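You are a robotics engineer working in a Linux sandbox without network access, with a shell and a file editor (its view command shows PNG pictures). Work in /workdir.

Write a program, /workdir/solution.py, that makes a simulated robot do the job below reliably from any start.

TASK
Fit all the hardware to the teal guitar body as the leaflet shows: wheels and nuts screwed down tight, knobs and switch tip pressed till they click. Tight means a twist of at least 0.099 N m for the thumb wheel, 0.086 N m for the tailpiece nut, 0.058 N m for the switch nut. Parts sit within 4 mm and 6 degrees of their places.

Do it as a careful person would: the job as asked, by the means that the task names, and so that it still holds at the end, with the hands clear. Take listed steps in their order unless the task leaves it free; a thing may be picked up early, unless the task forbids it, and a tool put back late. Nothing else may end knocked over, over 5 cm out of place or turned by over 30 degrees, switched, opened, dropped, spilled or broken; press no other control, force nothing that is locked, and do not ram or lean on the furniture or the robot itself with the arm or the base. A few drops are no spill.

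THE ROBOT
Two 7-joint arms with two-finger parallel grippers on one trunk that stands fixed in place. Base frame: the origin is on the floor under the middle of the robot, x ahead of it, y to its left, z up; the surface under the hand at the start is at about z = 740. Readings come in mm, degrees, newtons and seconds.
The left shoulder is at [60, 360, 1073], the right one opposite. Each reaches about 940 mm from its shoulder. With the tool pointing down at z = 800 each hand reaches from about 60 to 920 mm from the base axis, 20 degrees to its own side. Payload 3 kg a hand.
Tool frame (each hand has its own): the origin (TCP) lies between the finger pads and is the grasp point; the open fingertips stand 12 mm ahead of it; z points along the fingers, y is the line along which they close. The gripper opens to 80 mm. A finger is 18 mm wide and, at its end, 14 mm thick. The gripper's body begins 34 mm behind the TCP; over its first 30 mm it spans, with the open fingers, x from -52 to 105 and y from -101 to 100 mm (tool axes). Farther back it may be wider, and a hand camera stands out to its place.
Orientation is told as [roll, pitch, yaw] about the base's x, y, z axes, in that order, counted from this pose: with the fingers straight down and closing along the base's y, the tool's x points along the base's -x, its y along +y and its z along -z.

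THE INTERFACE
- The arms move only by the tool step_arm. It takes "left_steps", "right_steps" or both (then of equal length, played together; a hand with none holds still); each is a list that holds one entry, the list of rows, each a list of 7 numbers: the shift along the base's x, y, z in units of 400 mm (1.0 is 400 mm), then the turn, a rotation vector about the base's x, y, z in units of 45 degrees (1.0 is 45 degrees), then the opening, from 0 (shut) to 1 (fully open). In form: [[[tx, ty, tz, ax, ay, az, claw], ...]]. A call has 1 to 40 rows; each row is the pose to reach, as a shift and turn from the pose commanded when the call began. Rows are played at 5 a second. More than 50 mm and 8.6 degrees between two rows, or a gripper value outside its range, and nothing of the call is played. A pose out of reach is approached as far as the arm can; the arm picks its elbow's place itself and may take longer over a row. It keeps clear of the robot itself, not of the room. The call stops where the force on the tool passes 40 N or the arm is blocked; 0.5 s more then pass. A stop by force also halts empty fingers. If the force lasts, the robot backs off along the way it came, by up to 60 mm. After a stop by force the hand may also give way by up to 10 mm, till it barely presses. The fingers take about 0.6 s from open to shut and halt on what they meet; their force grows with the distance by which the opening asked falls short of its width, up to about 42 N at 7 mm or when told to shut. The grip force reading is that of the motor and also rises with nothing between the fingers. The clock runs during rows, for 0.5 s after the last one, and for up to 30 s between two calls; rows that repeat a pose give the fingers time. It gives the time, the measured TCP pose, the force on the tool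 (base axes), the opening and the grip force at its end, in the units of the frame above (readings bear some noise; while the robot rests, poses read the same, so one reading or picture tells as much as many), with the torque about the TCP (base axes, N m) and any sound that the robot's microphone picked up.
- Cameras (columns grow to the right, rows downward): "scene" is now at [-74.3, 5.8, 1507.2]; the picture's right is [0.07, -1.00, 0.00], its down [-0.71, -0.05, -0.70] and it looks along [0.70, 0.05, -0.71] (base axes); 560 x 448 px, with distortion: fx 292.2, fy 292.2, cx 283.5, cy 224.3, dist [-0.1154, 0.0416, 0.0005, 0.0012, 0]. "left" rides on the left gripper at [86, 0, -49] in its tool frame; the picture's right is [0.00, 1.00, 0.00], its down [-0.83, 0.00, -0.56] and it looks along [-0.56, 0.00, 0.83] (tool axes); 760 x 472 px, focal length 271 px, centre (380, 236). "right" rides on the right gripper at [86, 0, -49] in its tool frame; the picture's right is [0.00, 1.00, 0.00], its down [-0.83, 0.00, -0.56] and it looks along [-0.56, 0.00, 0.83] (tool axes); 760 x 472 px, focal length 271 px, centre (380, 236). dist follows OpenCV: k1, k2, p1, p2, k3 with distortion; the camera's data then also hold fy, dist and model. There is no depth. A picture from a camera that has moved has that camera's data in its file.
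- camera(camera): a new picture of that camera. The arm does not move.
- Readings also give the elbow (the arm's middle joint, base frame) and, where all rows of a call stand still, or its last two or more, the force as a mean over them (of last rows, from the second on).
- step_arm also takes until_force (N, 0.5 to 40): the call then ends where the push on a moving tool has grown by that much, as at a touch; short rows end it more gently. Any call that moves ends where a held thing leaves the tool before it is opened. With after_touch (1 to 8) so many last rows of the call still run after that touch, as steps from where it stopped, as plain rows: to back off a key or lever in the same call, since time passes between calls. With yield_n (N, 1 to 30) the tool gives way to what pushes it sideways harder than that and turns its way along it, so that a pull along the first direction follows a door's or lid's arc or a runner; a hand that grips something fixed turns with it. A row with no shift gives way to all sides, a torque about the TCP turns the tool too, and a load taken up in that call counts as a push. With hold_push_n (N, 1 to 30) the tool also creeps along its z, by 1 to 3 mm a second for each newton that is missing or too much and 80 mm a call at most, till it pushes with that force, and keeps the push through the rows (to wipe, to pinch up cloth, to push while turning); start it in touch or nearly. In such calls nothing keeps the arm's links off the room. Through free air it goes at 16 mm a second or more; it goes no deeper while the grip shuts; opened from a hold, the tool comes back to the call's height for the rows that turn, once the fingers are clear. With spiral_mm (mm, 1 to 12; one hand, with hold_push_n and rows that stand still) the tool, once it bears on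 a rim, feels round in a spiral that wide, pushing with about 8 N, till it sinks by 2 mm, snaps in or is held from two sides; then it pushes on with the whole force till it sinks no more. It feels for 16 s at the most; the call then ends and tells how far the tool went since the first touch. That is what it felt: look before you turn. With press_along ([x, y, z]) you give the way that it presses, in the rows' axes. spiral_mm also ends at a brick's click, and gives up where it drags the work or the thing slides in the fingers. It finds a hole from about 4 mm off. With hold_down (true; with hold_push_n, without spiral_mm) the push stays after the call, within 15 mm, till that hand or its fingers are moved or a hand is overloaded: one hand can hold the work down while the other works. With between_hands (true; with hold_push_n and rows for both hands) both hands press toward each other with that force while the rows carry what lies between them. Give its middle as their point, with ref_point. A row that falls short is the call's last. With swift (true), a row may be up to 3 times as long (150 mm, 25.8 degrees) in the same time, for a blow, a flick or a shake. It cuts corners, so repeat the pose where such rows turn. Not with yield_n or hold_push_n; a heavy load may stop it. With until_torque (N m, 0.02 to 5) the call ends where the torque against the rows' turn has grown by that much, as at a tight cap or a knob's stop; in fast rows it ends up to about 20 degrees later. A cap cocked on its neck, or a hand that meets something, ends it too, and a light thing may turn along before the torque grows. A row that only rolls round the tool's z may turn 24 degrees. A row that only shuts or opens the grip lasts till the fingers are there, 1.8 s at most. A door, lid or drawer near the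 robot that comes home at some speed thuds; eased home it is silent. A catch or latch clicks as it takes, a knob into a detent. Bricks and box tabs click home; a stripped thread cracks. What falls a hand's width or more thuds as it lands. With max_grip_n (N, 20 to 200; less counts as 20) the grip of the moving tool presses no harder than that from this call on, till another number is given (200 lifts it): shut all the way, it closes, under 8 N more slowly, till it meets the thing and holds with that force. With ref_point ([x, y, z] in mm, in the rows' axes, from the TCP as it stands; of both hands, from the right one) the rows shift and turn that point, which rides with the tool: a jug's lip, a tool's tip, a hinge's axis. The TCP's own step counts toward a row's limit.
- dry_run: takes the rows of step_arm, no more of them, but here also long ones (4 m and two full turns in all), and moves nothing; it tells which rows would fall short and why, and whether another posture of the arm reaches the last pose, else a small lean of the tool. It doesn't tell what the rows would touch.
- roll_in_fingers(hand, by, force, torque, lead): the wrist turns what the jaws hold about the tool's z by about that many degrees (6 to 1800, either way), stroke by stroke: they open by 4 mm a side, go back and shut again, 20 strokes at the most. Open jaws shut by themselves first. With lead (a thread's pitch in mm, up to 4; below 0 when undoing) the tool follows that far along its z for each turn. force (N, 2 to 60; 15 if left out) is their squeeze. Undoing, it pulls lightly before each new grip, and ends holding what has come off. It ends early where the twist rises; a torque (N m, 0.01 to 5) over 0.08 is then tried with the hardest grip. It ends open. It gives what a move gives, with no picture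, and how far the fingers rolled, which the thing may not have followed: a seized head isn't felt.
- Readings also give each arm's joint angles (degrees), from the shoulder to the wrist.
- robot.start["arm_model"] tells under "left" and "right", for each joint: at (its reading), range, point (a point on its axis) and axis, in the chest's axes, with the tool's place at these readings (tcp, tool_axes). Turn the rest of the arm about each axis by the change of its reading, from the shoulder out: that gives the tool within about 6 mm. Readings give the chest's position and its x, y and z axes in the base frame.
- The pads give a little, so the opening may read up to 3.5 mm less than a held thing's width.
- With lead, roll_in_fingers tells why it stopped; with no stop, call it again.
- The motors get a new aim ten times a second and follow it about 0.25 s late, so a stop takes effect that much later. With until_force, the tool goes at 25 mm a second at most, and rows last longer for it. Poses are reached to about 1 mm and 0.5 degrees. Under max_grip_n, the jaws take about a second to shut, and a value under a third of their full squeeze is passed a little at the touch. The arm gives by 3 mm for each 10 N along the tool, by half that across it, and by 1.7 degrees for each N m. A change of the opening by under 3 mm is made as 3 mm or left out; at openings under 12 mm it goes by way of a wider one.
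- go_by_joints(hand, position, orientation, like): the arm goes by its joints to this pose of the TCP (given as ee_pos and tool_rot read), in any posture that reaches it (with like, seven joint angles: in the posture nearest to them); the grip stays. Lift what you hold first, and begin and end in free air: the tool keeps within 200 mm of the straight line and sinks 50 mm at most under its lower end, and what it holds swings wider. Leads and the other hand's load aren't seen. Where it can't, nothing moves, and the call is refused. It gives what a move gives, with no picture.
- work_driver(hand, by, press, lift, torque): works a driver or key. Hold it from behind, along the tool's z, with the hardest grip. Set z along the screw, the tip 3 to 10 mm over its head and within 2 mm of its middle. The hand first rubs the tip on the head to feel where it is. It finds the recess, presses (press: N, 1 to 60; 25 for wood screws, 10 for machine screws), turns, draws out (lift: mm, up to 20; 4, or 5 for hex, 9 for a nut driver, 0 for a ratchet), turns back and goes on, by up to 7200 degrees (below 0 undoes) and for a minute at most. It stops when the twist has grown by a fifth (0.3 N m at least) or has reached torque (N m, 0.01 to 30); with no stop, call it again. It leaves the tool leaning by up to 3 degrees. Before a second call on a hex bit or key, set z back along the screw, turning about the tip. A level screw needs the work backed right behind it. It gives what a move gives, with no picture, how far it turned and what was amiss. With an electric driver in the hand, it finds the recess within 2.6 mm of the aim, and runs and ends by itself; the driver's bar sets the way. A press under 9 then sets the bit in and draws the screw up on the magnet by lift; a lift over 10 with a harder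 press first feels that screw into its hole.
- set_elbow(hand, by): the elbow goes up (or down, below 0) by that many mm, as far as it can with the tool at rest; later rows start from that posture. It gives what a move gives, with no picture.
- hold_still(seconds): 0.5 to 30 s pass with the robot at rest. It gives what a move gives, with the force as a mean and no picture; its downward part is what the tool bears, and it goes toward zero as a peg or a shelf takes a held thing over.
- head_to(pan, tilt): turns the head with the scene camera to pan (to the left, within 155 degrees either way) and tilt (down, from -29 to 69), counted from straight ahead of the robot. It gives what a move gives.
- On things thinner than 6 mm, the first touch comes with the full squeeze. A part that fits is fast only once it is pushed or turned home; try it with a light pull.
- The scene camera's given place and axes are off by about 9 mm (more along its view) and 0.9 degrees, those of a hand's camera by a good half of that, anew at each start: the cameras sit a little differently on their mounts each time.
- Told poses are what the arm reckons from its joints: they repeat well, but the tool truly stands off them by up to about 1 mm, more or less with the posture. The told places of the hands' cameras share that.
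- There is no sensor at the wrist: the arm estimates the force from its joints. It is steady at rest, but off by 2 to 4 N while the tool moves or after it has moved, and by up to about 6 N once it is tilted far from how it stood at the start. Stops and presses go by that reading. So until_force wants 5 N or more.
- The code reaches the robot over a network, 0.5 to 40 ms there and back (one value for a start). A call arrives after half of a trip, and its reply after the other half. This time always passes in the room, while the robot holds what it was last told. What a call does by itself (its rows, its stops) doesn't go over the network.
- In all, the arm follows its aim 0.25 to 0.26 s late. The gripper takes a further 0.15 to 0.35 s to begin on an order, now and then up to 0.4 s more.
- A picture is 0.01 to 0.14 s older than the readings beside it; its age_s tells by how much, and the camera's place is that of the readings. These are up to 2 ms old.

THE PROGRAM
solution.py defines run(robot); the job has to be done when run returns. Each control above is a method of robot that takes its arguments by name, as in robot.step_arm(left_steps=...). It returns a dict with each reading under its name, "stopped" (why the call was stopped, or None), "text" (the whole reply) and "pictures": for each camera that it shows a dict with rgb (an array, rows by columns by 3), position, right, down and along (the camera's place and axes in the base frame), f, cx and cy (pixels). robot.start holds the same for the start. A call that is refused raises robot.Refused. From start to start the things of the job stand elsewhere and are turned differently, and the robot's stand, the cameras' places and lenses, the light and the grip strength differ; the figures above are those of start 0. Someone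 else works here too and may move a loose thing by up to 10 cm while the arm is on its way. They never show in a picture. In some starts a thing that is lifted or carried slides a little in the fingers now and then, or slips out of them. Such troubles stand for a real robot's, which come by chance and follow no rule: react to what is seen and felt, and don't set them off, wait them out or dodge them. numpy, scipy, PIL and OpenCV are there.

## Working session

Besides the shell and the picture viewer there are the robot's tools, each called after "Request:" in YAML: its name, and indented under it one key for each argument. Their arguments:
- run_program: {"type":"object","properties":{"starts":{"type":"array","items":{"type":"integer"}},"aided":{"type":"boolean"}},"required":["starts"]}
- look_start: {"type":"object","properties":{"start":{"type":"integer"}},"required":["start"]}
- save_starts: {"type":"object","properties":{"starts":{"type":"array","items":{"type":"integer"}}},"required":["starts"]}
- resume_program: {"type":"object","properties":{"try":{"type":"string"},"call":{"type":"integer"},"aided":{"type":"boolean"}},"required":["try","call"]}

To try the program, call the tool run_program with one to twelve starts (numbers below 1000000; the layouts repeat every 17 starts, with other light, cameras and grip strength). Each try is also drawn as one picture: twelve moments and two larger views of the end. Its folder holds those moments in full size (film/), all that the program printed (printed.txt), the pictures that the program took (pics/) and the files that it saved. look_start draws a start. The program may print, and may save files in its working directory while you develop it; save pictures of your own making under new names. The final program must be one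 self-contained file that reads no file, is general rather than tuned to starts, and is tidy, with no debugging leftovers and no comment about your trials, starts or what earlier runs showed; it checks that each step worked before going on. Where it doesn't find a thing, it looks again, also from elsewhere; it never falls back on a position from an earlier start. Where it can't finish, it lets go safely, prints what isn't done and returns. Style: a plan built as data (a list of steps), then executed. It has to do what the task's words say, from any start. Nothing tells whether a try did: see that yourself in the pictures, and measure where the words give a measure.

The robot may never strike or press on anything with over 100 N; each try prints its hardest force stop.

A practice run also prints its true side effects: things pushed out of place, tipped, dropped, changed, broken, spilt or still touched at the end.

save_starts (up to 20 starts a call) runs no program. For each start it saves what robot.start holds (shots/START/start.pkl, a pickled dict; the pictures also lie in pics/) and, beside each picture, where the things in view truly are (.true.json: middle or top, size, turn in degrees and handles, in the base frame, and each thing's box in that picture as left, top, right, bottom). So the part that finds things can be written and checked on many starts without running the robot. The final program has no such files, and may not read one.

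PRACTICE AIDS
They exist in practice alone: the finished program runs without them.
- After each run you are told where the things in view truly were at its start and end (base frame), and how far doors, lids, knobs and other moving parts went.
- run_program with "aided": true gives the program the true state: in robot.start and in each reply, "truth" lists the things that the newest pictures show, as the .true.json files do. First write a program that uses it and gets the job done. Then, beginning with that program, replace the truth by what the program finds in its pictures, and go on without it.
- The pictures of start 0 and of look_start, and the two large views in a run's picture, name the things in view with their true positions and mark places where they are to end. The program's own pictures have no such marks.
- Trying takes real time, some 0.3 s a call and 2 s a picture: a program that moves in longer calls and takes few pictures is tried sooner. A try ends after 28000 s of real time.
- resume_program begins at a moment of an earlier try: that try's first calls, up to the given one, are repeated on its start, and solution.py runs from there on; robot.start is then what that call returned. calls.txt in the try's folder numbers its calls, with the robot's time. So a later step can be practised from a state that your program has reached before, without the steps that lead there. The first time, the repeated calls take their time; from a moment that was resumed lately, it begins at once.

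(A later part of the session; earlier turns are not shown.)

```bash
cd /workdir; sed -n 1,290p src/70_job.py
```

```text
# ---------------------------------------------------------------------------------------------
# The job
# ---------------------------------------------------------------------------------------------

TRIES = 8
SPOT_CONTRAST = 0.27


class Job:
    """`arm` is the arm at work. Parts of the `upset` kinds may have fallen, and may lie any way up."""

    def __init__(self, robot):
        self.robot, self.bench = robot, Bench()
        self.arms = [Arm(robot, 'left'), Arm(robot, 'right')]
        self.to_do, self.upset = list(PLAN), set()

    # Getting about

    def arms_near(self, point):
        return sorted(self.arms, key=lambda arm: apart(arm.shoulder, point))

    def withdraw(self, arm):
        """Draws the hand up from among the things."""
        top = self.bench.above(arm.aim, arm.held)
        if top[2] > arm.aim[2] + 2:
            arm.go(top, stride=20)

    def drive(self, arm, goal, opening):
        """Takes the hand to the goal. A shoulder that has wound up is unwound first, far from the leaflet."""
        self.withdraw(arm)
        if abs(arm.joints[0]) > 120 and self.bench.front:
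            note('unwind', arm.side, arm.joints)
            arm.go(np.r_[min(arm.aim[0], self.bench.front + 150), arm.aim[1], arm.rest[2], arm.aim[3:]])
            arm.unwind()
        arm.opening = arm.opening if opening is None else opening
        arm.move(*self.bench.route(arm, goal, arm.gap if opening is None else opening))

    def park(self, arm):
        if np.abs(arm.aim - arm.rest).max() > 10:
            self.drive(arm, arm.rest, None)

    def travel(self, arm, goal, opening=None):
        """Parks the other arm and takes this hand to the goal."""
        self.park(self.arms[arm is self.arms[0]])
        self.arm = arm
        self.drive(arm, goal, opening)

    def look_from(self, eye, pitch, yaw=0.0, opening=80, arm=None):
        """A view from that point, or from as near to it as the hand has room and reach."""
        arm = arm or self.arms_near(eye)[0]
        wanted = camera_aim(eye, yaw, pitch)
        for aim in np.linspace(wanted, (450, 300 * arm.sign, *wanted[2:]), 15):
            if arm.reaches(aim, 0.5) and self.bench.clearance([aim], opening) > 15:
                break
        self.travel(arm, aim, opening)
        return arm.look()

    # Looking

    def spot_body(self):
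        """Roughly where the body lies, as the scene camera sees it with the arms out of the way."""
        for arm in self.arms:
            self.park(arm)
        for pan, tilt in ((0, 50), (30, 45), (-30, 45), (0, 65)):
            self.robot.head_to(pan=pan, tilt=tilt)
            centre = spot_teal(View(self.robot.camera(camera='scene')['pictures']['scene']))
            if centre is not None:
                return centre
        raise Trouble('the guitar body is not in sight')

    def calibrate_camera(self, arm):
        """Finds the body, and how this hand's camera sits on its mount. Gives a view of the body."""
        for height in (190, 170, 210):
            centre = self.spot_body() if self.bench.body is None or height != 190 else self.bench.body.frame[:3, 3]
            views = [self.look_from(carry(pose(centre, yaw), (-85, 0, height)), 0, yaw, opening, arm)
                     for yaw, opening in ((0, 80), (-90 * arm.sign, 24))]
            mount, body = mount_from_pads(views), Body(None)
            views[0].remount(mount)
            body.frame, _ = body.search(views[0], centre[:2], 90, range(0, 360, 3))
            mount, share = calibrate(views, body, mount)
            note('calibrated', arm.side, mount, share, body.frame[:3, 3], heading(body.frame))
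            if share > 0.68:
                arm.mount, self.bench.body = mount, body
                return views[0]
        raise Trouble(f"the {arm.side} camera doesn't show the guitar body clearly")

    def survey(self):
        """Finds the body, the table, the leaflet and the loose parts."""
        bench = self.bench
        middle = [self.calibrate_camera(arm) for arm in self.arms]
        x, y = bench.body.frame[:2, 3]
        views = {sign: [self.look_from((x + dx, y + sign * dy, z), pitch) for dx, dy, z, pitch in
                        ((-140, 140, 1010, 25), (-75, 350, 1070, 20))] for sign in (-1, 1)}
        wide = [views[-1][1], views[1][1]]
        front = find_table_front(wide, bench.body) or find_table_front(
            [self.look_from((x - 170, y + dy, 1030), 20) for dy in (300, -300)], bench.body)
        if front is None:
            raise Trouble("the table's edge is not in sight")
        sides = [find_table_side(views[sign], front, y, sign) for sign in (-1, 1)]
        leaflet, share = find_leaflet(middle + wide, front + 600, bench.body)
        note('room', front, sides, leaflet[:2, 3], heading(leaflet), share)
        if share > 0.5:
            bench.furnish(front, sides, leaflet, 420)
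        else:
            bench.furnish(front, sides, pose((front + 365, y, TABLE)), 700)
        for sign in (1, -1):
            views[sign].append(self.look_from((x + 75, y + sign * 350, 1020), 0))
            self.take_stock(views[sign], (front + 295, y + sign * 290), (295, 290))

    def models(self, kinds):
        """The ways in which parts of these kinds may lie, as far as they are still wanted."""
        return [kind.lying(tilt) for kind in kinds if any(step.kind is kind for step in self.to_do)
                for tilt in (0, 90) if tilt == kind.tilt or kind in self.upset and kind.may_tip]

    def take_stock(self, views, centre, half):
        """Brings the list of loose parts up to date within a patch of the table."""
        bench, screens = self.bench, self.bench.body.bulk
        within_patch = [part for part in bench.loose if (np.abs(part.middle[:2] - centre) < half).all() and not part.on_body]
        seen = [appraise(part, views, screens) for part in within_patch]
        seen += find_parts(views, self.models(KINDS), centre, half, TABLE, bench.may_lie, screens)
        parts = [part for part in bench.loose if part not in within_patch] + list(map(bench.as_known, seen))
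        bench.note_parts(likeliest(parts, [step.kind for step in self.to_do]))
        note('stock', [(part.kind.name, part.tilt + part.askew, *part.middle.round().tolist(), round(float(part.score), 2)) for part in bench.loose])

    def take_stock_of_body(self, views):
        """Brings the list of loose parts up to date on the body. Away from its pockets, a part has to hide teal."""
        bench, body, wanted = self.bench, self.bench.body, [step.kind for step in self.to_do]
        screens, covers = body.bulk + body.solids, [body.covered(view) for view in views]

        def allowed(part):
            core, at_pocket = carry(part.frame, part.kind.solid.core())[None], body.pocket_at(part.middle, 6)
            hiding = np.mean([view.sample(view.project(core), cover) for view, cover in zip(views, covers)])
            enough = 0 if at_pocket and part.solid.round else 0.1 if at_pocket or part.askew else 0.3
            return hiding >= enough and bench.may_lie(part)
        levels = [(body.frame[:3, 3], 200)] + [(carry(body.frame, pocket.frame[:3, 3]), 36) for pocket in POCKETS]
        parts = [part for part in bench.loose if not part.on_body]
        for at, half in levels:
            parts += map(bench.as_known, find_parts(views, self.models(self.upset), at[:2], half, at[2], allowed, screens))
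        for kind in self.upset:
            if sum(part.kind is kind and part.score > 0.75 for part in likeliest(parts, wanted)) < wanted.count(kind):
                parts += map(bench.as_known, filter(allowed, find_askew(views, kind, body)))
        bench.note_parts(likeliest(parts, wanted))
        note('stock', [(part.kind.name, part.tilt + part.askew, *part.middle.round().tolist(), round(float(part.score), 2)) for part in bench.loose])

    def look_round(self, point):
        """Takes stock of the table round a point, from two sides."""
        views = [self.look_from((point[0] + dx, point[1] + dy, z), pitch)
                 for dx, dy, z, pitch in ((-110, 50, 980, 10), (-20, -50, 970, 25))]
        self.take_stock(views, point[:2], (150, 170))

    def look_again(self, part):
        """Takes stock of the body or the table, wherever the part was last seen."""
        if part.on_body:
            self.look_over_body()
        else:
            self.look_round(part.middle)

    def searches(self, kind):
        """The looks that cover the table and the body, beginning near the hand."""
        middle = self.bench.body.frame[1, 3]
        patches = [(self.bench.front + dx, middle + dy) for dx in (130, 400) for dy in (400, 140, -140, -400)]
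        way = [self.arm.aim]
        while patches:
            patches.sort(key=lambda patch: apart(patch, way[-1]))
            way.append(patches.pop(0))
            yield functools.partial(self.look_round, way[-1])
        yield self.look_over_body

    def find(self, kind, searches):
        """The likeliest loose part of a kind, first of all one on the body. While one is missing, it is searched for."""
        wanted = [step.kind for step in self.to_do].count(kind)
        while len(self.bench.parts_of(kind, 0.6 if kind in self.upset else 0.45)) < wanted:
            self.upset.add(kind)
            search = next(searches, None)
            if search is None:
                break
            search()
        if not self.bench.parts_of(kind, 0):
            raise Trouble(f'no {kind.name} is in sight')
        return max(self.bench.parts_of(kind, 0), key=lambda part: part.score + (part.on_body and part.score > 0.6))

    def look_over_body(self):
        """Finds the body anew, wherever it has gone, and any loose part that lies on it."""
        body, views = self.bench.body, []
        for along, back, height in ((-70, 60, 180), (70, 60, 180), (0, 100, 230)):
            view = self.look_from(carry(body.frame, (along, 0, height)) - (back, 0, 0), 10)
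            frame, share = body.track(view, body.frame)
            if share < 0.6:
                frame, share = body.search(view, body.frame[:2, 3], 130, heading(body.frame) + np.arange(-60, 61, 3))
            note('body anew', frame[:3, 3], heading(frame), share)
            if share > 0.55:
                body.frame, views = frame, views + [view]
            if len(views) == 2:
                break
        if not views:
            raise Trouble('the guitar body is not where it was')
        self.take_stock_of_body(views)

    def track_body(self, view, doubtful=()):
        """Follows the body's small shifts in a close view. The doubtful solids may stand on it."""
        body = self.bench.body
        body.doubtful = doubtful
        frame, share = body.track(view, pose((*body.frame[:2, 3], BODY_TOP), heading(body.frame)))
        note('track', frame[:3, 3], heading(frame), share)
        if share < 0.45:
            raise Trouble('the guitar body is not where it was')
        body.frame = frame

    def which_way_up(self, part):
        """The part as it really lies, judged by the end at which its hole or its poles show."""
        face, guesses, contrasts = 1 if part.kind.spots[0][2] else -1, (part, part.reversed), {}
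        for side in (face, -face):
            way = self.bench.viewpoint(self.arms_near(part.middle), part.middle, carry(part.ground, (100 * side, 0, 130)))
            if way is None or max(contrasts.values(), default=0) > 1.5 * SPOT_CONTRAST:
                break
            self.travel(*way, 80)
            view = self.arm.look()
            sight = (view.eye - part.middle) / np.linalg.norm(view.eye - part.middle)
            for guess in guesses:
                if face * guess.frame[:3, 2] @ sight > 0.35:
                    contrast = spot_contrast(refine(guess, [view], reaches=(7, 5, 3, 2, 1.5)), view)
                    contrasts[guess] = max(contrast, contrasts.get(guess, 0))
        note('which way', part.kind.name, part.tilt, [round(contrasts.get(guess, -1), 2) for guess in guesses])
        best = max(guesses, key=lambda guess: contrasts.get(guess, SPOT_CONTRAST))
        self.bench.exchange(part, best)
        return best

    def inspect(self, arm, part):
        """Looks closely at a loose part. Gives it as it really is and lies, or None if it is gone."""
        view, base = arm.look(), part.ground[2, 3]
        screens = self.bench.body.bulk + self.bench.body.solids

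        def fitted(kind, near):
            guess = near if part.askew else kind.lying(part.tilt, (*near.middle[:2], base), heading(part.ground))
            reaches = (7, 5, 3, 2, 1.5) if near is part else (4, 3, 2, 1.5)
            return appraise(refine(guess, [view], screens, reaches, (1.5,) * 6 if part.askew else None), [view], screens)
        nearby = [part, *itertools.islice(propose(view, part, part.middle[:2], 16, base), 0 if part.askew else 4)]
        match, fit = max(((shape_match(fit, view, screens)[0], fit) for fit in (fitted(part.kind, near) for near in nearby)),
                         key=lambda pair: pair[0])
        trusted = part.score > 0.65
        fit.score = max(fit.score, 0.8 * match * trusted)
        rivals = [fitted(kind, fit) for kind in KINDS if kind is not part.kind and kind.solid.round == part.solid.round
                  and np.allclose(kind.solid.half[:2], part.solid.half[:2], rtol=0.3) and not (part.tilt or part.on_body)]
        best = max([fit, *rivals], key=lambda guess: guess.score + 0.1 * (trusted and guess is fit))
        note('inspect', part.kind.name, best.middle, best.middle - part.middle, round(match, 2), [(g.kind.name, round(g.score, 2)) for g in [fit, *rivals]])
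        seen = [best] if best.score > 0.4 else []
        self.bench.exchange(part, *seen)
        return best if seen else None

    def height_in_place(self, arm, step, heights):
        """The height at which the view shows the step's part at its place, near one of these; or None."""
        view, body = arm.look(), self.bench.body
        self.track_body(view, [step.kind.solid.placed(step.frame(height)) for height in heights])
        screens = body.bulk + [solid.placed(body.frame) for solid in body.parts.values()]
        fits = [refine(Part(step.kind, body.frame @ step.frame(height)), [view], screens, (4, 3, 2, 1.5),
                       (0.7, 0.7, 1.5, 0.01, 0.7, 0.7)) for height in heights]
        match, fit = max(((shape_match(fit, view, screens)[0], fit) for fit in fits), key=lambda pair: pair[0])
        match += 0.4 * (step.kind.colour == 'orange') * (colour_match(fit, view) - 0.5)
        x, y, height = within(body.frame, fit.frame[:3, 3])
        note('in place', step.kind.name, round(match, 2), np.array([x - step.place[0], y - step.place[1], height]))
        return height if match > (0.49 if fit.solid.round else 0.7) and apart((x, y), step.place) < 2.5 else None

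    # Handling

    def pick_up(self, step):
        """Gets a part for the step into a hand that can set it in, moving or righting it first if need be."""
        bench, searches = self.bench, self.searches(step.kind)
        for _ in range(TRIES + 2):
            part = self.find(step.kind, searches)
            if part.kind.spots and not part.askew and part.tilt != ON_END and (part.tilt or part.kind in self.upset):
                part = self.which_way_up(part)
            way = bench.way_to_take(self.arms_near(part.middle), part, step)
            if way is None:
                self.draw_clear(part)
                part.score = min(part.score, 0.4)
                bench.misses.append(part)
                self.look_again(part)
                continue
            arm, grip, put_down = way
            note('way', step.kind.name, part.middle, part.tilt, arm.side, grip, put_down)
            aim = arm.wind(grip.aim(part))
            self.travel(arm, bench.above(aim), grip.opening(part))
            if not arm.feel_to(backed(aim, aim[2] + 42)):
                raise Trouble(f'something stands in the way to the {step.kind.name}')
            seen = self.inspect(arm, part)
            if seen is None:
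                bench.misses.append(part)
                self.look_again(part)
            elif (seen.kind is part.kind and apart(seen.middle, part.middle) < 6
```

```bash
cd /workdir; sed -n 291,560p src/70_job.py; cat debug.py
```

```text
                  and abs(wrap(heading(seen.ground) - heading(part.ground))) < 15):
                self.take(arm, seen, grip)
                if put_down is None:
                    bench.level = CARRY_LEVEL
                    return arm
                self.put_down(arm, put_down)
        raise Trouble(f'the {step.kind.name} could not be picked up')

    def draw_clear(self, part):
        """Presses on a part that lies close by a wall, and draws it to where the fingers can get round it."""
        way = self.bench.way_to_draw(self.arms_near(part.middle), part)
        note('drag', part.middle, way and (way[0].side, *way[1:]))
        if way:
            arm, aim, end = way
            self.travel(arm, self.bench.above(aim), 0)
            if arm.feel_to(aim) and not arm.feel_to(lifted(aim, -9), stride=2):
                arm.go(np.r_[end[:2], arm.aim[2:]], stride=2, hold_push_n=10)
            arm.go(lifted(arm.aim, 15))

    def take(self, arm, part, grip):
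        """Lowers the open hand round the part, shuts it and lifts."""
        aim = arm.wind(grip.aim(part))
        if not arm.feel_to(backed(aim, aim[2] + 35), aim) and arm.aim[2] > aim[2] + 1.5:
            self.bench.bad_aims.append(aim)
            raise Trouble(f'the fingers met something beside the {part.kind.name}')
        if not part.askew and part.top < aim[2] - fingers_below(aim[4]) + 2:
            arm.go(lifted(aim, -1.3))
        held = grip.held(part, arm.aim)
        arm.close()
        note('took', part.kind.name, arm.aim - aim, arm.gap)
        self.bench.exchange(part)
        unsure = grip.skew or part.askew or part.tilt and part.kind.long
        if not (arm.gap > 0.6 * grip.width(part) if unsure else arm.spans(grip.width(part))):
            self.bench.misses.append(part)
            self.bench.bad_aims.append(aim)
            arm.open(grip.opening(part))
            raise Trouble(f'the fingers did not get hold of the {part.kind.name}')
        arm.held = held
        arm.move(lifted(aim, 12), self.bench.above(lifted(aim, 12), held), stride=15)

    def put_down(self, arm, aim):
        """Puts the held part down at the aim, and notes where it lies."""
        held = arm.held
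        self.travel(arm, self.bench.above(lifted(aim, 12), held))
        arm.feel_to(lifted(aim, 12), aim)
        if arm.aim[2] > aim[2] + 12:
            self.bench.lumps.append(Solid((30, 20), pose((*aim[:2], TABLE))))
            raise Trouble('something lies where a part was to be put down')
        part = held.kind.lying(held.tilt, (*carry(arm.tool, held.middle)[:2], TABLE), heading(arm.tool @ held.ground))
        arm.open(arm.gap + 14)
        self.bench.level = max(self.bench.level, part.top + 12)
        self.withdraw(arm)
        self.bench.loose.append(part)
        if part.tilt != ON_END:
            self.look_round(part.middle)

    def check_hold(self, arm, view):
        """Corrects how the part sits in the fingers, where the view shows that clearly."""
        fit = refine(Part(arm.held.kind, view.tool @ arm.held.frame), [view], (), (8, 6, 4, 3, 2, 1.5),
                     (1.5, 1.5, 1.0, 0.01, 2, 0.5))
        match, _ = shape_match(fit, view)
        seen = Part(fit.kind, np.linalg.inv(view.tool) @ fit.frame)
        note('hold', round(match, 2), seen.middle - arm.held.middle,
             Rotation.from_matrix(seen.frame[:3, :3] @ arm.held.frame[:3, :3].T).as_rotvec(degrees=True), arm.gap)
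        if match > 0.4:
            arm.held = replace(arm.held, frame=pose((seen.middle - arm.held.middle) * (1, 0, 1)) @ arm.held.frame)
        view.blinds += [fit.solid]

    def set_in(self, arm, step):
        """Sets the held part in at its place and lets go of it."""
        bench = self.bench
        yaw = bench.seat_yaw(arm, step, arm.held, -2)
        if yaw is None:
            raise Trouble(f'there is no room to set the {step.kind.name} in')

        def aim(height):
            return bench.seat_aim(arm, step, arm.held, yaw, height)

        def depth():
            return within(bench.body.frame, carry(arm.tool, arm.held.frame[:3, 3]))[2]
        for _ in range(3):
            over = aim(CARRY_LEVEL - BODY_TOP)
            self.travel(arm, np.r_[over[:4], max(over[4], 0)])
            view = arm.look()
            self.check_hold(arm, view)
            self.track_body(view)
            over = aim(CARRY_LEVEL - BODY_TOP)
            arm.move(over)
            sank = arm.feel_to(aim(step.entry + 3)) and arm.feel_to(aim(step.start), stride=2)
            note('lowered', sank, depth(), arm.aim - aim(step.start), arm.push)
            if depth() > step.entry - 2:
                arm.stay(10, hold_push_n=8, spiral_mm=3, press_along=[0, 0, -1])
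                note('spiral', depth(), arm.aim - aim(step.start), arm.push)
            if arm.aim[2] - aim(step.start)[2] < max(2.5, 0.4 * (step.entry - step.start)):
                arm.open(arm.gap + 6)
                arm.go(lifted(arm.aim, 12), bench.above(lifted(arm.aim, 12)), stride=15)
                return
            arm.go(over, stride=15)
        raise Trouble(f'the {step.kind.name} does not go in')

    def hand_over_place(self, step, height, opening):
        """Brings an upright hand over the step's place. Gives the arm and the aims that it has room for."""
        choices = [(arm, self.bench.upright_aims(arm, step, height, opening)) for arm in self.arms]
        arm, aims = max(choices, key=lambda choice: min(len(choice[1]), 15) + 0.5 * (choice[0] is self.arm))
        if not aims:
            raise Trouble(f'no hand has room over the {step.kind.name}')
        centre = self.bench.body.frame[:3, 3]
        facing = min(aims, key=lambda aim: apart(carry(pose(aim[:3], aim[3]), (60, 0, 0)), centre)
                     + (0.3 * abs(aim[3] - arm.aim[3]) if arm is self.arm else 0))
        self.travel(arm, self.bench.above(facing), opening)
        return arm, aims

    def screw(self, step):
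        """Runs the part down with a light grip, then tightens it till the twist is well over what is asked."""
        kind = step.kind
        width, lowest = kind.solid.size[0], step.seat + 0.3 * kind.solid.height + FINGERTIP
        arm, aims = self.hand_over_place(step, lowest, width + 8)
        height = self.height_in_place(arm, step, (step.start, step.seat))
        if height is None:
            raise Trouble(f'the {kind.name} is not on its thread')
        first = np.r_[carry(self.bench.body.frame, (*step.place, lowest + step.lead)), aims[-1][3:]]
        sweep = first[3] - aims[0][3]
        arm.move(lifted(first, arm.aim[2] - first[2]))
        if not arm.feel_to(first):
            raise Trouble(f'the fingers met something beside the {kind.name}')

        def grasp(force):
            arm.close(force)
            if not arm.spans(width):
                raise Trouble(f'the fingers did not get hold of the {kind.name}')

        def stroke(force, by, swing):
            """Turns the part, and tells the twist that falls away as the fingers open."""
            if arm.aim[3] - by < first[3] - sweep - 2:
                arm.roll(first[3] - arm.aim[3], arm.aim[2] - first[2])
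                arm.move(first)
            grasp(force)
            arm.roll(-by, step.lead * by / 360, swing)
            twist = arm.twist
            arm.open(width + 8)
            note('stroke', force, by, round(twist - arm.twist, 3), arm.aim[:3] - first[:3])
            return twist - arm.twist

        def pull():
            """Tries the part with a light pull. One that lies upside down sinks past the thread, and comes off."""
            grasp(FIRM_GRIP)
            gripped = arm.aim
            if arm.feel_to(lifted(gripped, 8), stride=1) and arm.spans(width):
                loose = kind.lying(180 * sunk, carry(self.bench.body.frame, (*step.place, height)))
                arm.held = Grip(0).held(loose, gripped)
                raise Trouble(f'the {kind.name} does not take its thread')
            arm.open(width + 8)
            arm.move(gripped)
        turns, sunk = (step.start - step.seat) / step.lead + 0.3, height < (step.start + step.seat) / 2
        if sunk:
            pull()
        for force, share in ((FIRM_GRIP, 1), (FULL_GRIP, 0.3), (FULL_GRIP, 0.7)):
            for _ in range(int(np.ceil(360 * share * turns / sweep))):
                stroke(LIGHT_GRIP, sweep, 23)
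            tight = (count for count in range(6) if stroke(force, 12, 2.5) > step.tight + 0.04)
            if len(list(itertools.islice(tight, 2))) == 2:
                self.withdraw(arm)
                return
            pull()
        raise Trouble(f'the {kind.name} does not come tight')

    def press(self, step):
        """Presses on the part with the shut fingers, harder and harder, till it clicks."""
        top = step.start + step.kind.solid.height + FINGERTIP
        arm, _ = self.hand_over_place(step, top, 50)
        height = self.height_in_place(arm, step, (step.start, step.start + 4))
        if height is None:
            raise Trouble(f'the {step.kind.name} is not on its shaft')
        at = carry(self.bench.body.frame, (*step.place, top))
        arm.move(np.r_[at[:2], max(arm.aim[2], at[2] + 14), arm.aim[3:]])
        arm.close(LIGHT_GRIP)
        arm.feel_to(np.r_[at[:2], at[2] - 6, arm.aim[3:]], stride=2)
        for _ in range(25):
            note('press', arm.aim[2] - at[2], arm.push, arm.clicked)
            if arm.clicked or arm.push > 37 or not arm.go(lifted(arm.aim, -1.5)):
                break
        arm.go(np.r_[at[:2], at[2] + 20, arm.aim[3:]], stride=15)
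        if not arm.clicked:
            raise Trouble(f'the {step.kind.name} did not click')

    def is_in(self, step, heights, proofs=1):
        """Looks whether the step's part is at its place, at about one of these heights, in so many of three views."""
        arm, aims = self.hand_over_place(step, self.bench.level - BODY_TOP + FINGERTIP, 80)
        for spare, aim in ((2, None), (1, aims[len(aims) // 4]), (0, aims[3 * len(aims) // 4])):
            if aim is not None:
                self.travel(arm, self.bench.above(aim))
            height = self.height_in_place(arm, step, heights)
            proofs -= height is not None and min(heights) - 2.5 < height < max(heights) + 2.5
            if not 0 < proofs <= spare:
                break
        return proofs == 0

    def recover(self, step, mishap):
        """Frees the hand and sees how things stand after a trouble. Tells whether the part is at its place."""
        self.upset.add(step.kind)
        self.bench.level = CARRY_LEVEL + (0 if step.kind.solid.round else 32)
        self.let_go()
        self.look_over_body()
        if self.is_in(step, (step.start, step.seat), 2):
            place = carry(self.bench.body.frame, (*step.place, 0))
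            self.bench.note_parts([part for part in self.bench.loose if apart(part.middle, place) > 8])
            return True
        self.look_round(mishap)
        return False

    def carry_out(self, step):
        """Does one step of the plan, and tries again after a trouble."""
        mishap = None
        for _ in range(TRIES):
            try:
                if mishap is None or not self.recover(step, mishap):
                    for arm in self.arms:
                        arm.clicked = False
                    self.set_in(self.pick_up(step), step)
                if step.finish != 'rest':
                    getattr(self, step.finish)(step)
                if not self.is_in(step, (step.seat,)):
                    raise Trouble(f'the {step.kind.name} is not seated')
                self.bench.body.parts[step] = step.kind.solid.placed(step.frame(step.seat))
                self.bench.level = CARRY_LEVEL
                self.bench.note_parts([part for part in self.bench.loose if not part.on_body])
                self.to_do.remove(step)
                return
            except Trouble as trouble:
                print(f'{step.kind.name}: {trouble}; looking again')
                mishap = self.arm.aim[:3]
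        raise Trouble(f'the {step.kind.name} could not be fitted')

    def let_go(self):
        """Frees the working hand: a held part goes on the table, anything else stays where it is."""
        arm = self.arm
        if arm.held is None and arm.opening == 0 and arm.gap > 3:
            arm.open(arm.gap + 8)
        self.withdraw(arm)
        for _ in range(3):
            if arm.held:
                with contextlib.suppress(Trouble, StopIteration):
                    self.put_down(arm, next(self.bench.put_downs(arm, arm.held, arm.aim))[0])


def run(robot):
    job = Job(robot)
    try:
        job.survey()
        for step in PLAN:
            job.carry_out(step)
            note('DONE', step.kind.name)
    except Trouble as trouble:
        print(f'Stopping: {trouble}.')
    with contextlib.suppress(Trouble):
        job.let_go()
    for arm in job.arms:
        with contextlib.suppress(Trouble):
            job.park(arm)
    print('Not done: ' + ', '.join(step.kind.name for step in job.to_do) if job.to_do else 'All the hardware is fitted.')


# ---- development only ----
import json as _json, time as _time
np.set_printoptions(precision=1, suppress=True, linewidth=250)
SUBSETS = {}
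_PLAN = list(PLAN)
_S = {'t0': _time.time(), 't': 0.0, 'n': 0, 'log': None}
def note(*a):
    if _S['log'] is None: _S['log'] = open('log.txt', 'w')
    _S['log'].write(f"[{_S['t']:.0f} #{_S['n']} r{_time.time() - _S['t0']:.0f}] " + ' '.join(f'{x:.2f}' if isinstance(x, float) else str(x) for x in a) + '\n'); _S['log'].flush()
class _Robot:
    def __init__(s, r): s.r = r; s.start = r.start; s.Refused = r.Refused
    def __getattr__(s, name):
        def call(**kw):
            out = getattr(s.r, name)(**kw); _S['n'] += 1; _S['t'] = out.get('t', _S['t'])
            extra = [l for l in out['text'].split('\n') if l.startswith(('heard', 'stopped')) or ('short' in l and name != 'dry_run') or 'first touch' in l]
            if extra: note('   >', name, ' / '.join(extra)[:170])
            for side in ('left', 'right'): _S[side] = out.get(side + '_joint angles', _S.get(side, 0))
            if out.get('truth'): _S['truth'] = out['truth']
            return out
        return call
_look = Arm.look
def _look2(self):
    import pickle
    v = _look(self); k = _S['k'] = _S.get('k', 0) + 1; job = _S['job']; b = job.bench.body
    cv2.imwrite(f'v{k:03d}.png', np.asarray(v.picture['rgb'])[..., ::-1])
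    pickle.dump(dict(pic={a: x for a, x in v.picture.items() if a != 'rgb'}, aim=self.aim, gap=self.gap, mount=self.mount, side=self.side, truth=_S.get('truth'),
                     held=self.held and (self.held.kind.name, self.held.frame), body=b and b.frame, done=[_PLAN.index(st) for st in _PLAN if st not in job.to_do]), open(f'v{k:03d}.pkl', 'wb'))
    note('look', k, self.side, self.aim, np.round(_S.get(self.side, 0)).astype(int))
    return v
Arm.look = _look2
_init = Job.__init__
def _init2(self, robot): _init(self, robot); _S['job'] = self; self.to_do = list(_PLAN)
Job.__init__ = _init2
_print = print
def print(*a): _print(f"[{_S['t']:.0f}]", *a); note('PRINT', *a)
_run = run
def run(robot):
    import os, re
    global TRIES
    t0 = _time.time(); note('cwd', os.getcwd())
    m = re.search(r'start(\d+)', os.getcwd())
    if m and int(m[1]) in SUBSETS: PLAN[:] = [PLAN[i] for i in SUBSETS[int(m[1])]]; TRIES = 2
    try: _run(_Robot(robot))
    except Exception:
        import traceback; print(traceback.format_exc()[-900:])
    note('real', _time.time() - t0)
RESUME = None
def _table(job): return [*KINDS, *_PLAN, job.robot, *job.arms]
def _save(job):
    import pickle
    class P(pickle.Pickler):
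        def persistent_id(s, o): return next((i for i, t in enumerate(_table(job)) if t is o), None)
    b = job.bench
    def flat(parts): return [(p.kind, p.frame, p.tilt, p.score) for p in parts]
    def solids(S): return [(s.size, s.frame) for s in S]
    with open(f"state{_S['n']:04d}.pkl", 'wb') as f:
        P(f).dump(dict(frame=b.body.frame, front=b.front, sides=b.sides, upset=job.upset, fixtures=solids(b.fixtures), leaflet=solids([b.leaflet]), stands=solids(b.stand), loose=flat(b.loose),
                       mounts=[a.mount for a in job.arms], to_do=job.to_do, arm=job.arm, done=list(b.body.parts)))
def _load(job):
    import pickle
    class U(pickle.Unpickler):
        def persistent_load(s, i): return _table(job)[i]
    d = U(open(RESUME, 'rb')).load(); b = job.bench
    b.body = Body(d['frame']); b.front = d["front"]; b.sides = d["sides"]; job.upset = d["upset"]; b.fixtures = [Solid(*s) for s in d['fixtures']]; b.leaflet = Solid(*d['leaflet'][0]); b.stand = [Solid(*s) for s in d['stands']]
    b.loose = [Part(*p) for p in d['loose']]; job.to_do = d['to_do']; job.arm = d['arm']; PLAN[:] = d['to_do']
    for a, m in zip(job.arms, d['mounts']): a.mount = m
    for st in d['done']: b.body.parts[st] = st.kind.solid.placed(st.frame(st.seat))
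_survey, _carry = Job.survey, Job.carry_out
Job.survey = lambda self: _load(self) if RESUME else _survey(self)
def _carry2(self, step): _save(self); _carry(self, step)
Job.carry_out = _carry2
FLIPS = {}
class _Flipped(Exception): pass
def _flip(job, step, tilt):
    """Test harness: lays a part on its side / upside down by regrasps, then forgets that."""
    b = job.bench; part = job.find(step.kind, iter(())); job.upset.add(step.kind); b.exchange(part, part.reversed); at = [part.middle]
    def find(kind, searches=None):
        part = min((p for p in b.loose if p.kind is kind), key=lambda p: apart(p.middle, at[0]))
        if part.tilt == 180 - tilt: raise _Flipped
        return part
    def put_down(arm, aim): at[0] = aim[:3]; Job.put_down(job, arm, aim)
    def as_known(part):
        return part.reversed if any(k.kind is part.kind and apart(k.middle, part.middle) < 22 and k.frame[:3, 2] @ part.frame[:3, 2] < -0.5 for k in b.loose) else part
    job.find, job.put_down, job.which_way_up, b.as_known = find, put_down, lambda p: p, as_known
    try: job.pick_up(step)
    except _Flipped: pass
    del job.find, job.put_down, job.which_way_up, b.as_known
    b.loose = [p for p in b.loose if apart(p.middle, at[0]) > 30]; note('FLIPPED', step.kind.name, tilt); job.look_round(at[0])
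def _carry3(self, step):
    import os, re
    global TRIES
    tilt = FLIPS.get((int(re.search(r'start(\d+)', os.getcwd())[1]), _PLAN.index(step))) if FLIPS else None
    if tilt: TRIES = 4; _flip(self, step, tilt)
    _carry2(self, step)
Job.carry_out = _carry3

DROPS = {}
_play = Arm.play
def _play2(self, rows, **o):
    """Test harness: lets go of the part in mid-carry, as a slip would."""
    if self.held and _S.get('drop') and _S.get('carrying') and len(rows) > 3:
        n = max(1, int(_S.pop('drop') * (len(rows) - 1)))
        st = [[*map(float, r), 0.0] for r in rows[:n]] + [[*map(float, r), min(1, (self.gap + 10) / 80)] for r in (list(rows) + [rows[-1]] * 4)[n:n + 4]]
        self.read(self.robot.step_arm(**{f'{self.side}_steps': [st]})); note('DROPPED', self.held.kind.name, self.aim); rows = np.zeros((4, 6))
    return _play(self, rows, **o)
Arm.play = _play2
_set_in = Job.set_in
def _set_in2(self, arm, step):
    _S['carrying'] = True
    try: _set_in(self, arm, step)
    finally: _S['carrying'] = False
Job.set_in = _set_in2
def _carry4(self, step):
    import os, re
    global TRIES
    k, i = int(re.search(r'start(\d+)', os.getcwd())[1]), _PLAN.index(step)
    if i not in DROPS.get(k, ()): return _carry3(self, step)
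    _S['drop'] = np.random.default_rng(100 * k + i).uniform(0.3, 1); TRIES = 6
    try: _carry3(self, step)
    except Trouble as e: print('FAILED', e); self.let_go()
    TRIES = 8
Job.carry_out = _carry4

CASES = {}
class _Skip(Exception): pass
def _stage(job, arm, case, rng):
    b = job.bench; held = arm.held
    if case[0] == 'roll':
        aim = next(b.put_downs(arm, held, arm.aim))[0]; aim = np.r_[aim[:2], TABLE + 100, aim[3], 0]; job.travel(arm, aim)
        ax = arm.tool[:3, 0] * case[1] / 45; rows = [np.r_[0, 0, 0, ax * k / 10] for k in range(1, 11)]
        arm.robot.step_arm(**arm.steps(rows)); arm.opening = 50
        arm.robot.step_arm(**arm.steps(np.zeros((6, 6)))); arm.read(arm.robot.step_arm(**arm.steps([-r for r in rows])))
    elif case[0] == 'at':
        at = carry(b.body.frame, case[1:]); aim = arm.aim.copy(); aim[:3] += at - carry(arm.tool, held.frame[:3, 3]); aim = arm.wind(aim)
        job.travel(arm, b.above(aim, held)); arm.feel_to(aim); arm.open(arm.gap + 6); job.withdraw(arm)
    else:
        at = carry(b.body.frame, (rng.uniform(-170, 170), rng.uniform(-135, 105), 0)); way = carry(pose(yaw=rng.uniform(0, 360)), (1, 0, 0))
        aim = arm.wind(b.above(np.r_[at - 60 * way, arm.aim[3:]], held)); job.travel(arm, aim); v = rng.uniform(5, 30)
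        st = [[*map(float, way * v * k / 400), 0., 0., 0., 0. if k < 2 else min(1, (arm.gap + 10) / 80)] for k in range(1, 6)]
        arm.read(arm.robot.step_arm(**{f'{arm.side}_steps': [st]})); arm.opening = arm.gap; arm.stay(3)
    arm.held = None; note('STAGED', held.kind.name, case, arm.aim)
_run0 = run
def run(robot):
    import os, re
    global TRIES
    k = int(re.search(r'start(\d+)', os.getcwd())[1])
    if k not in CASES: return _run0(robot)
    rng, plan = np.random.default_rng(k + SEED), CASES[k]; TRIES = 7
    for st in _PLAN:
        if st.finish == 'screw': object.__setattr__(st, 'finish', 'rest'); object.__setattr__(st, 'seat', st.start)
    for f in ('start', 'seat'): object.__setattr__(_PLAN[3], f, 15.4 if 1 in dict(plan) else 2.5)
    PLAN[:] = [_PLAN[i] for i, _ in plan]; todo = {_PLAN[i]: list(c) for i, c in plan}
    def set_in(self, arm, step):
        if not todo[step] or _time.time() - _S['t0'] > 3000: return _set_in(self, arm, step)
        _stage(self, arm, todo[step].pop(0), rng); _S['tries'] = 0; _S['mishap'] = arm.aim[:3]; raise _Skip
    recover = Job.recover
    def recover2(self, step, mishap):
        _S['tries'] = _S.get('tries', 0) + 1
        if _S['tries'] > 4 or _time.time() - _S['t0'] > 3900: raise KeyboardInterrupt
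        done = recover(self, step, mishap)
        note('TRUTH', [(t['name'], np.round(t['centre']).tolist(), within(self.bench.body.frame, t['centre']).round().tolist(), t['tilt']) for t in _S.get('truth') or [] if t['name'].endswith(step.kind.name)])
        return done
    def carry_out(self, step):
        pick = Job.pick_up
        while True:
            if _S.get('mishap') is not None:
                def first(s, m=_S.pop('mishap')):
                    del self.pick_up
                    if self.recover(s, m): print('fell into place'); todo[s].clear(); raise _Skip
                    return self.pick_up(s)
                self.pick_up = first
            try: return _carry2(self, step)
            except _Skip:
                if _S.get('mishap') is None: return
                print('staged', step.kind.name)
            except (Trouble, KeyboardInterrupt) as e: print('FAILED', e); self.let_go(); _S['tries'] = 0; return
    Job.set_in, Job.recover, Job.carry_out = set_in, recover2, carry_out
    _run0(robot)
SEED = 0
R = ('rnd',)
```

```bash
cd /workdir; cat lk.sh; cat off.py
```

```text
#!/bin/bash
# lk.sh run t0 t1 kindregex : condensed log
awk -v a=$2 -v b=$3 '{t=substr($1,2)+0} t>=a&&t<=b' runs/$1/log.txt | python3 -c "
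import sys,re
k=0
for l in sys.stdin:
    l=re.sub(r' #\d+ r\d+\]',']',l); l=re.sub(r'np.float64|Grip|skew=0(.0)?, |along=0(.0)?, |righting=0, |wall=0, |, rise=0.0|room=7(.0)?, ','',l); l=re.sub(r'(\d)\.0\b',r'\1',re.sub(' +',' ',l)).strip()
    m=re.search(r'\] look (\d+)',l)
    if m: k=m[1]; continue
    if '] stock' in l: print(l.split(']')[0]+f'] v{k} stock',' '.join(re.findall(r\"\('(?:$4)',[^)]*\)\",l)).replace(', ',' '))
    elif not re.search('track|body anew|in place|hold |unwind',l): print(l.replace('] ',f'] v{k} ',1)[:165])
"
from main import *
import vlib,pickle,glob,os,time
np.set_printoptions(precision=2,suppress=True,linewidth=200)
def V(run,name,mount=np.zeros(6)):
    p=vlib.load(run,name)
    if 'dist' in p: v=View(p); v.truth=p['truth']; return v
    n='left' if np.linalg.norm(p['arm']['left_ee_pos']-p['position'])<np.linalg.norm(p['arm']['right_ee_pos']-p['position']) else 'right'
    v=View(p,p['arm'][n+'_ee_pos'],p['arm'][n+'_finger_gap'],mount); v.truth=p['truth']; v.hand=n; return v
def SV(i,name,mount=np.zeros(6)): return V(os.path.basename(glob.glob(f'runs/01[01]_start{i}')[0]),name,mount)
def overlay(v,edges,s=2,box=None,col=(255,0,0),im=None):
    if im is None: im=cv2.resize(v.picture['rgb'],None,fx=s,fy=s,interpolation=cv2.INTER_CUBIC)
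    for a in v.project(edges[:,:3]): cv2.circle(im,tuple(np.round((a+0.5)*s-0.5).astype(int).tolist()),1 if s>2 else 0,col,-1)
    return im if box is None else im[box[1]*s:box[3]*s,box[0]*s:box[2]*s]
NAMES={'guitar bridge':BRIDGE,**{k.name:k for k in KINDS}}
M=pickle.load(open('mounts.pkl','rb'))
def survey(i,names=('AL','AR','BL','BR')): return [SV(i,n,M[i,n[-1]][0]) for n in names]
def true_parts(i):
    T={(t['name'],tuple(t['centre'])):t for t in SV(i,'S').truth}
    for v in survey(i):
        for t in v.truth:
            if not any(k[0]==t['name'] and np.linalg.norm(np.subtract(k[1],t['centre']))<3 for k in T): T[t['name'],tuple(t['centre'])]=t
    return [NAMES[t['name']].lying(NAMES[t['name']].tilt,(*t['centre'][:2],740),t['yaw']) for t in T.values() if t['name'] in NAMES]
def rayof(v,u,w): return v.camera[:3,:3]@[(u-379.5)/v.picture['f'],(w-235.5)/v.picture['f'],1]
def hitz(v,u,w,z): d=rayof(v,u,w); return v.eye+d*(z-v.eye[2])/d[2]
def tri(obs):
    A=0;b=0
    for v,u,w in obs:
        d=rayof(v,u,w); d/=np.linalg.norm(d); P=np.eye(3)-np.outer(d,d); A=A+P; b=b+P@v.eye
    return np.linalg.solve(A,b)
KN={k.name:k for k in KINDS}
def W(run,k,mount=None):
    d=pickle.load(open(f'runs/{run}/v{k:03d}.pkl','rb')); p=d['pic']; p['rgb']=cv2.imread(f'runs/{run}/v{k:03d}.png')[...,::-1].copy()
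    v=View(p,d['aim'][:3],d['gap'],d['mount'] if mount is None else mount); v.d=d; v.truth=d['truth']
    v.held=d['held'] and Part(KN[d['held'][0]],d['held'][1]@pose(yaw=90 if run<'020' and not KN[d['held'][0]].solid.round else 0)); v.body=Body(d['body'])
    for st in (PLAN[:d['done']] if isinstance(d['done'],int) else [PLAN[i] for i in d['done']]): v.body.parts[st]=st.kind.solid.placed(st.frame(st.seat))
    return v

def looks(run,pat):
    import re
    k=None
    for l in open(f'runs/{run}/log.txt'):
        m=re.search(r'\] look (\d+)',l)
        if m: k=int(m[1])
        m=re.search(pat,l)
        if m: yield k,m
def runs(pat): return [d[5:] for d in sorted(glob.glob('runs/'+pat))]
def crop(v,c,h=32,s=3,E=None,label=None):
    u,w=v.project(np.asarray(c,float)).astype(int); u=int(np.clip(u,h,760-h)); w=int(np.clip(w,h,472-h))
    im=overlay(v,np.zeros((0,6)) if E is None else E,s,(u-h,w-h,u+h,w+h),(0,255,255)).copy()
    if label is not None: cv2.putText(im,str(label),(3,14),0,0.45,(255,0,0),1)
    return im
```

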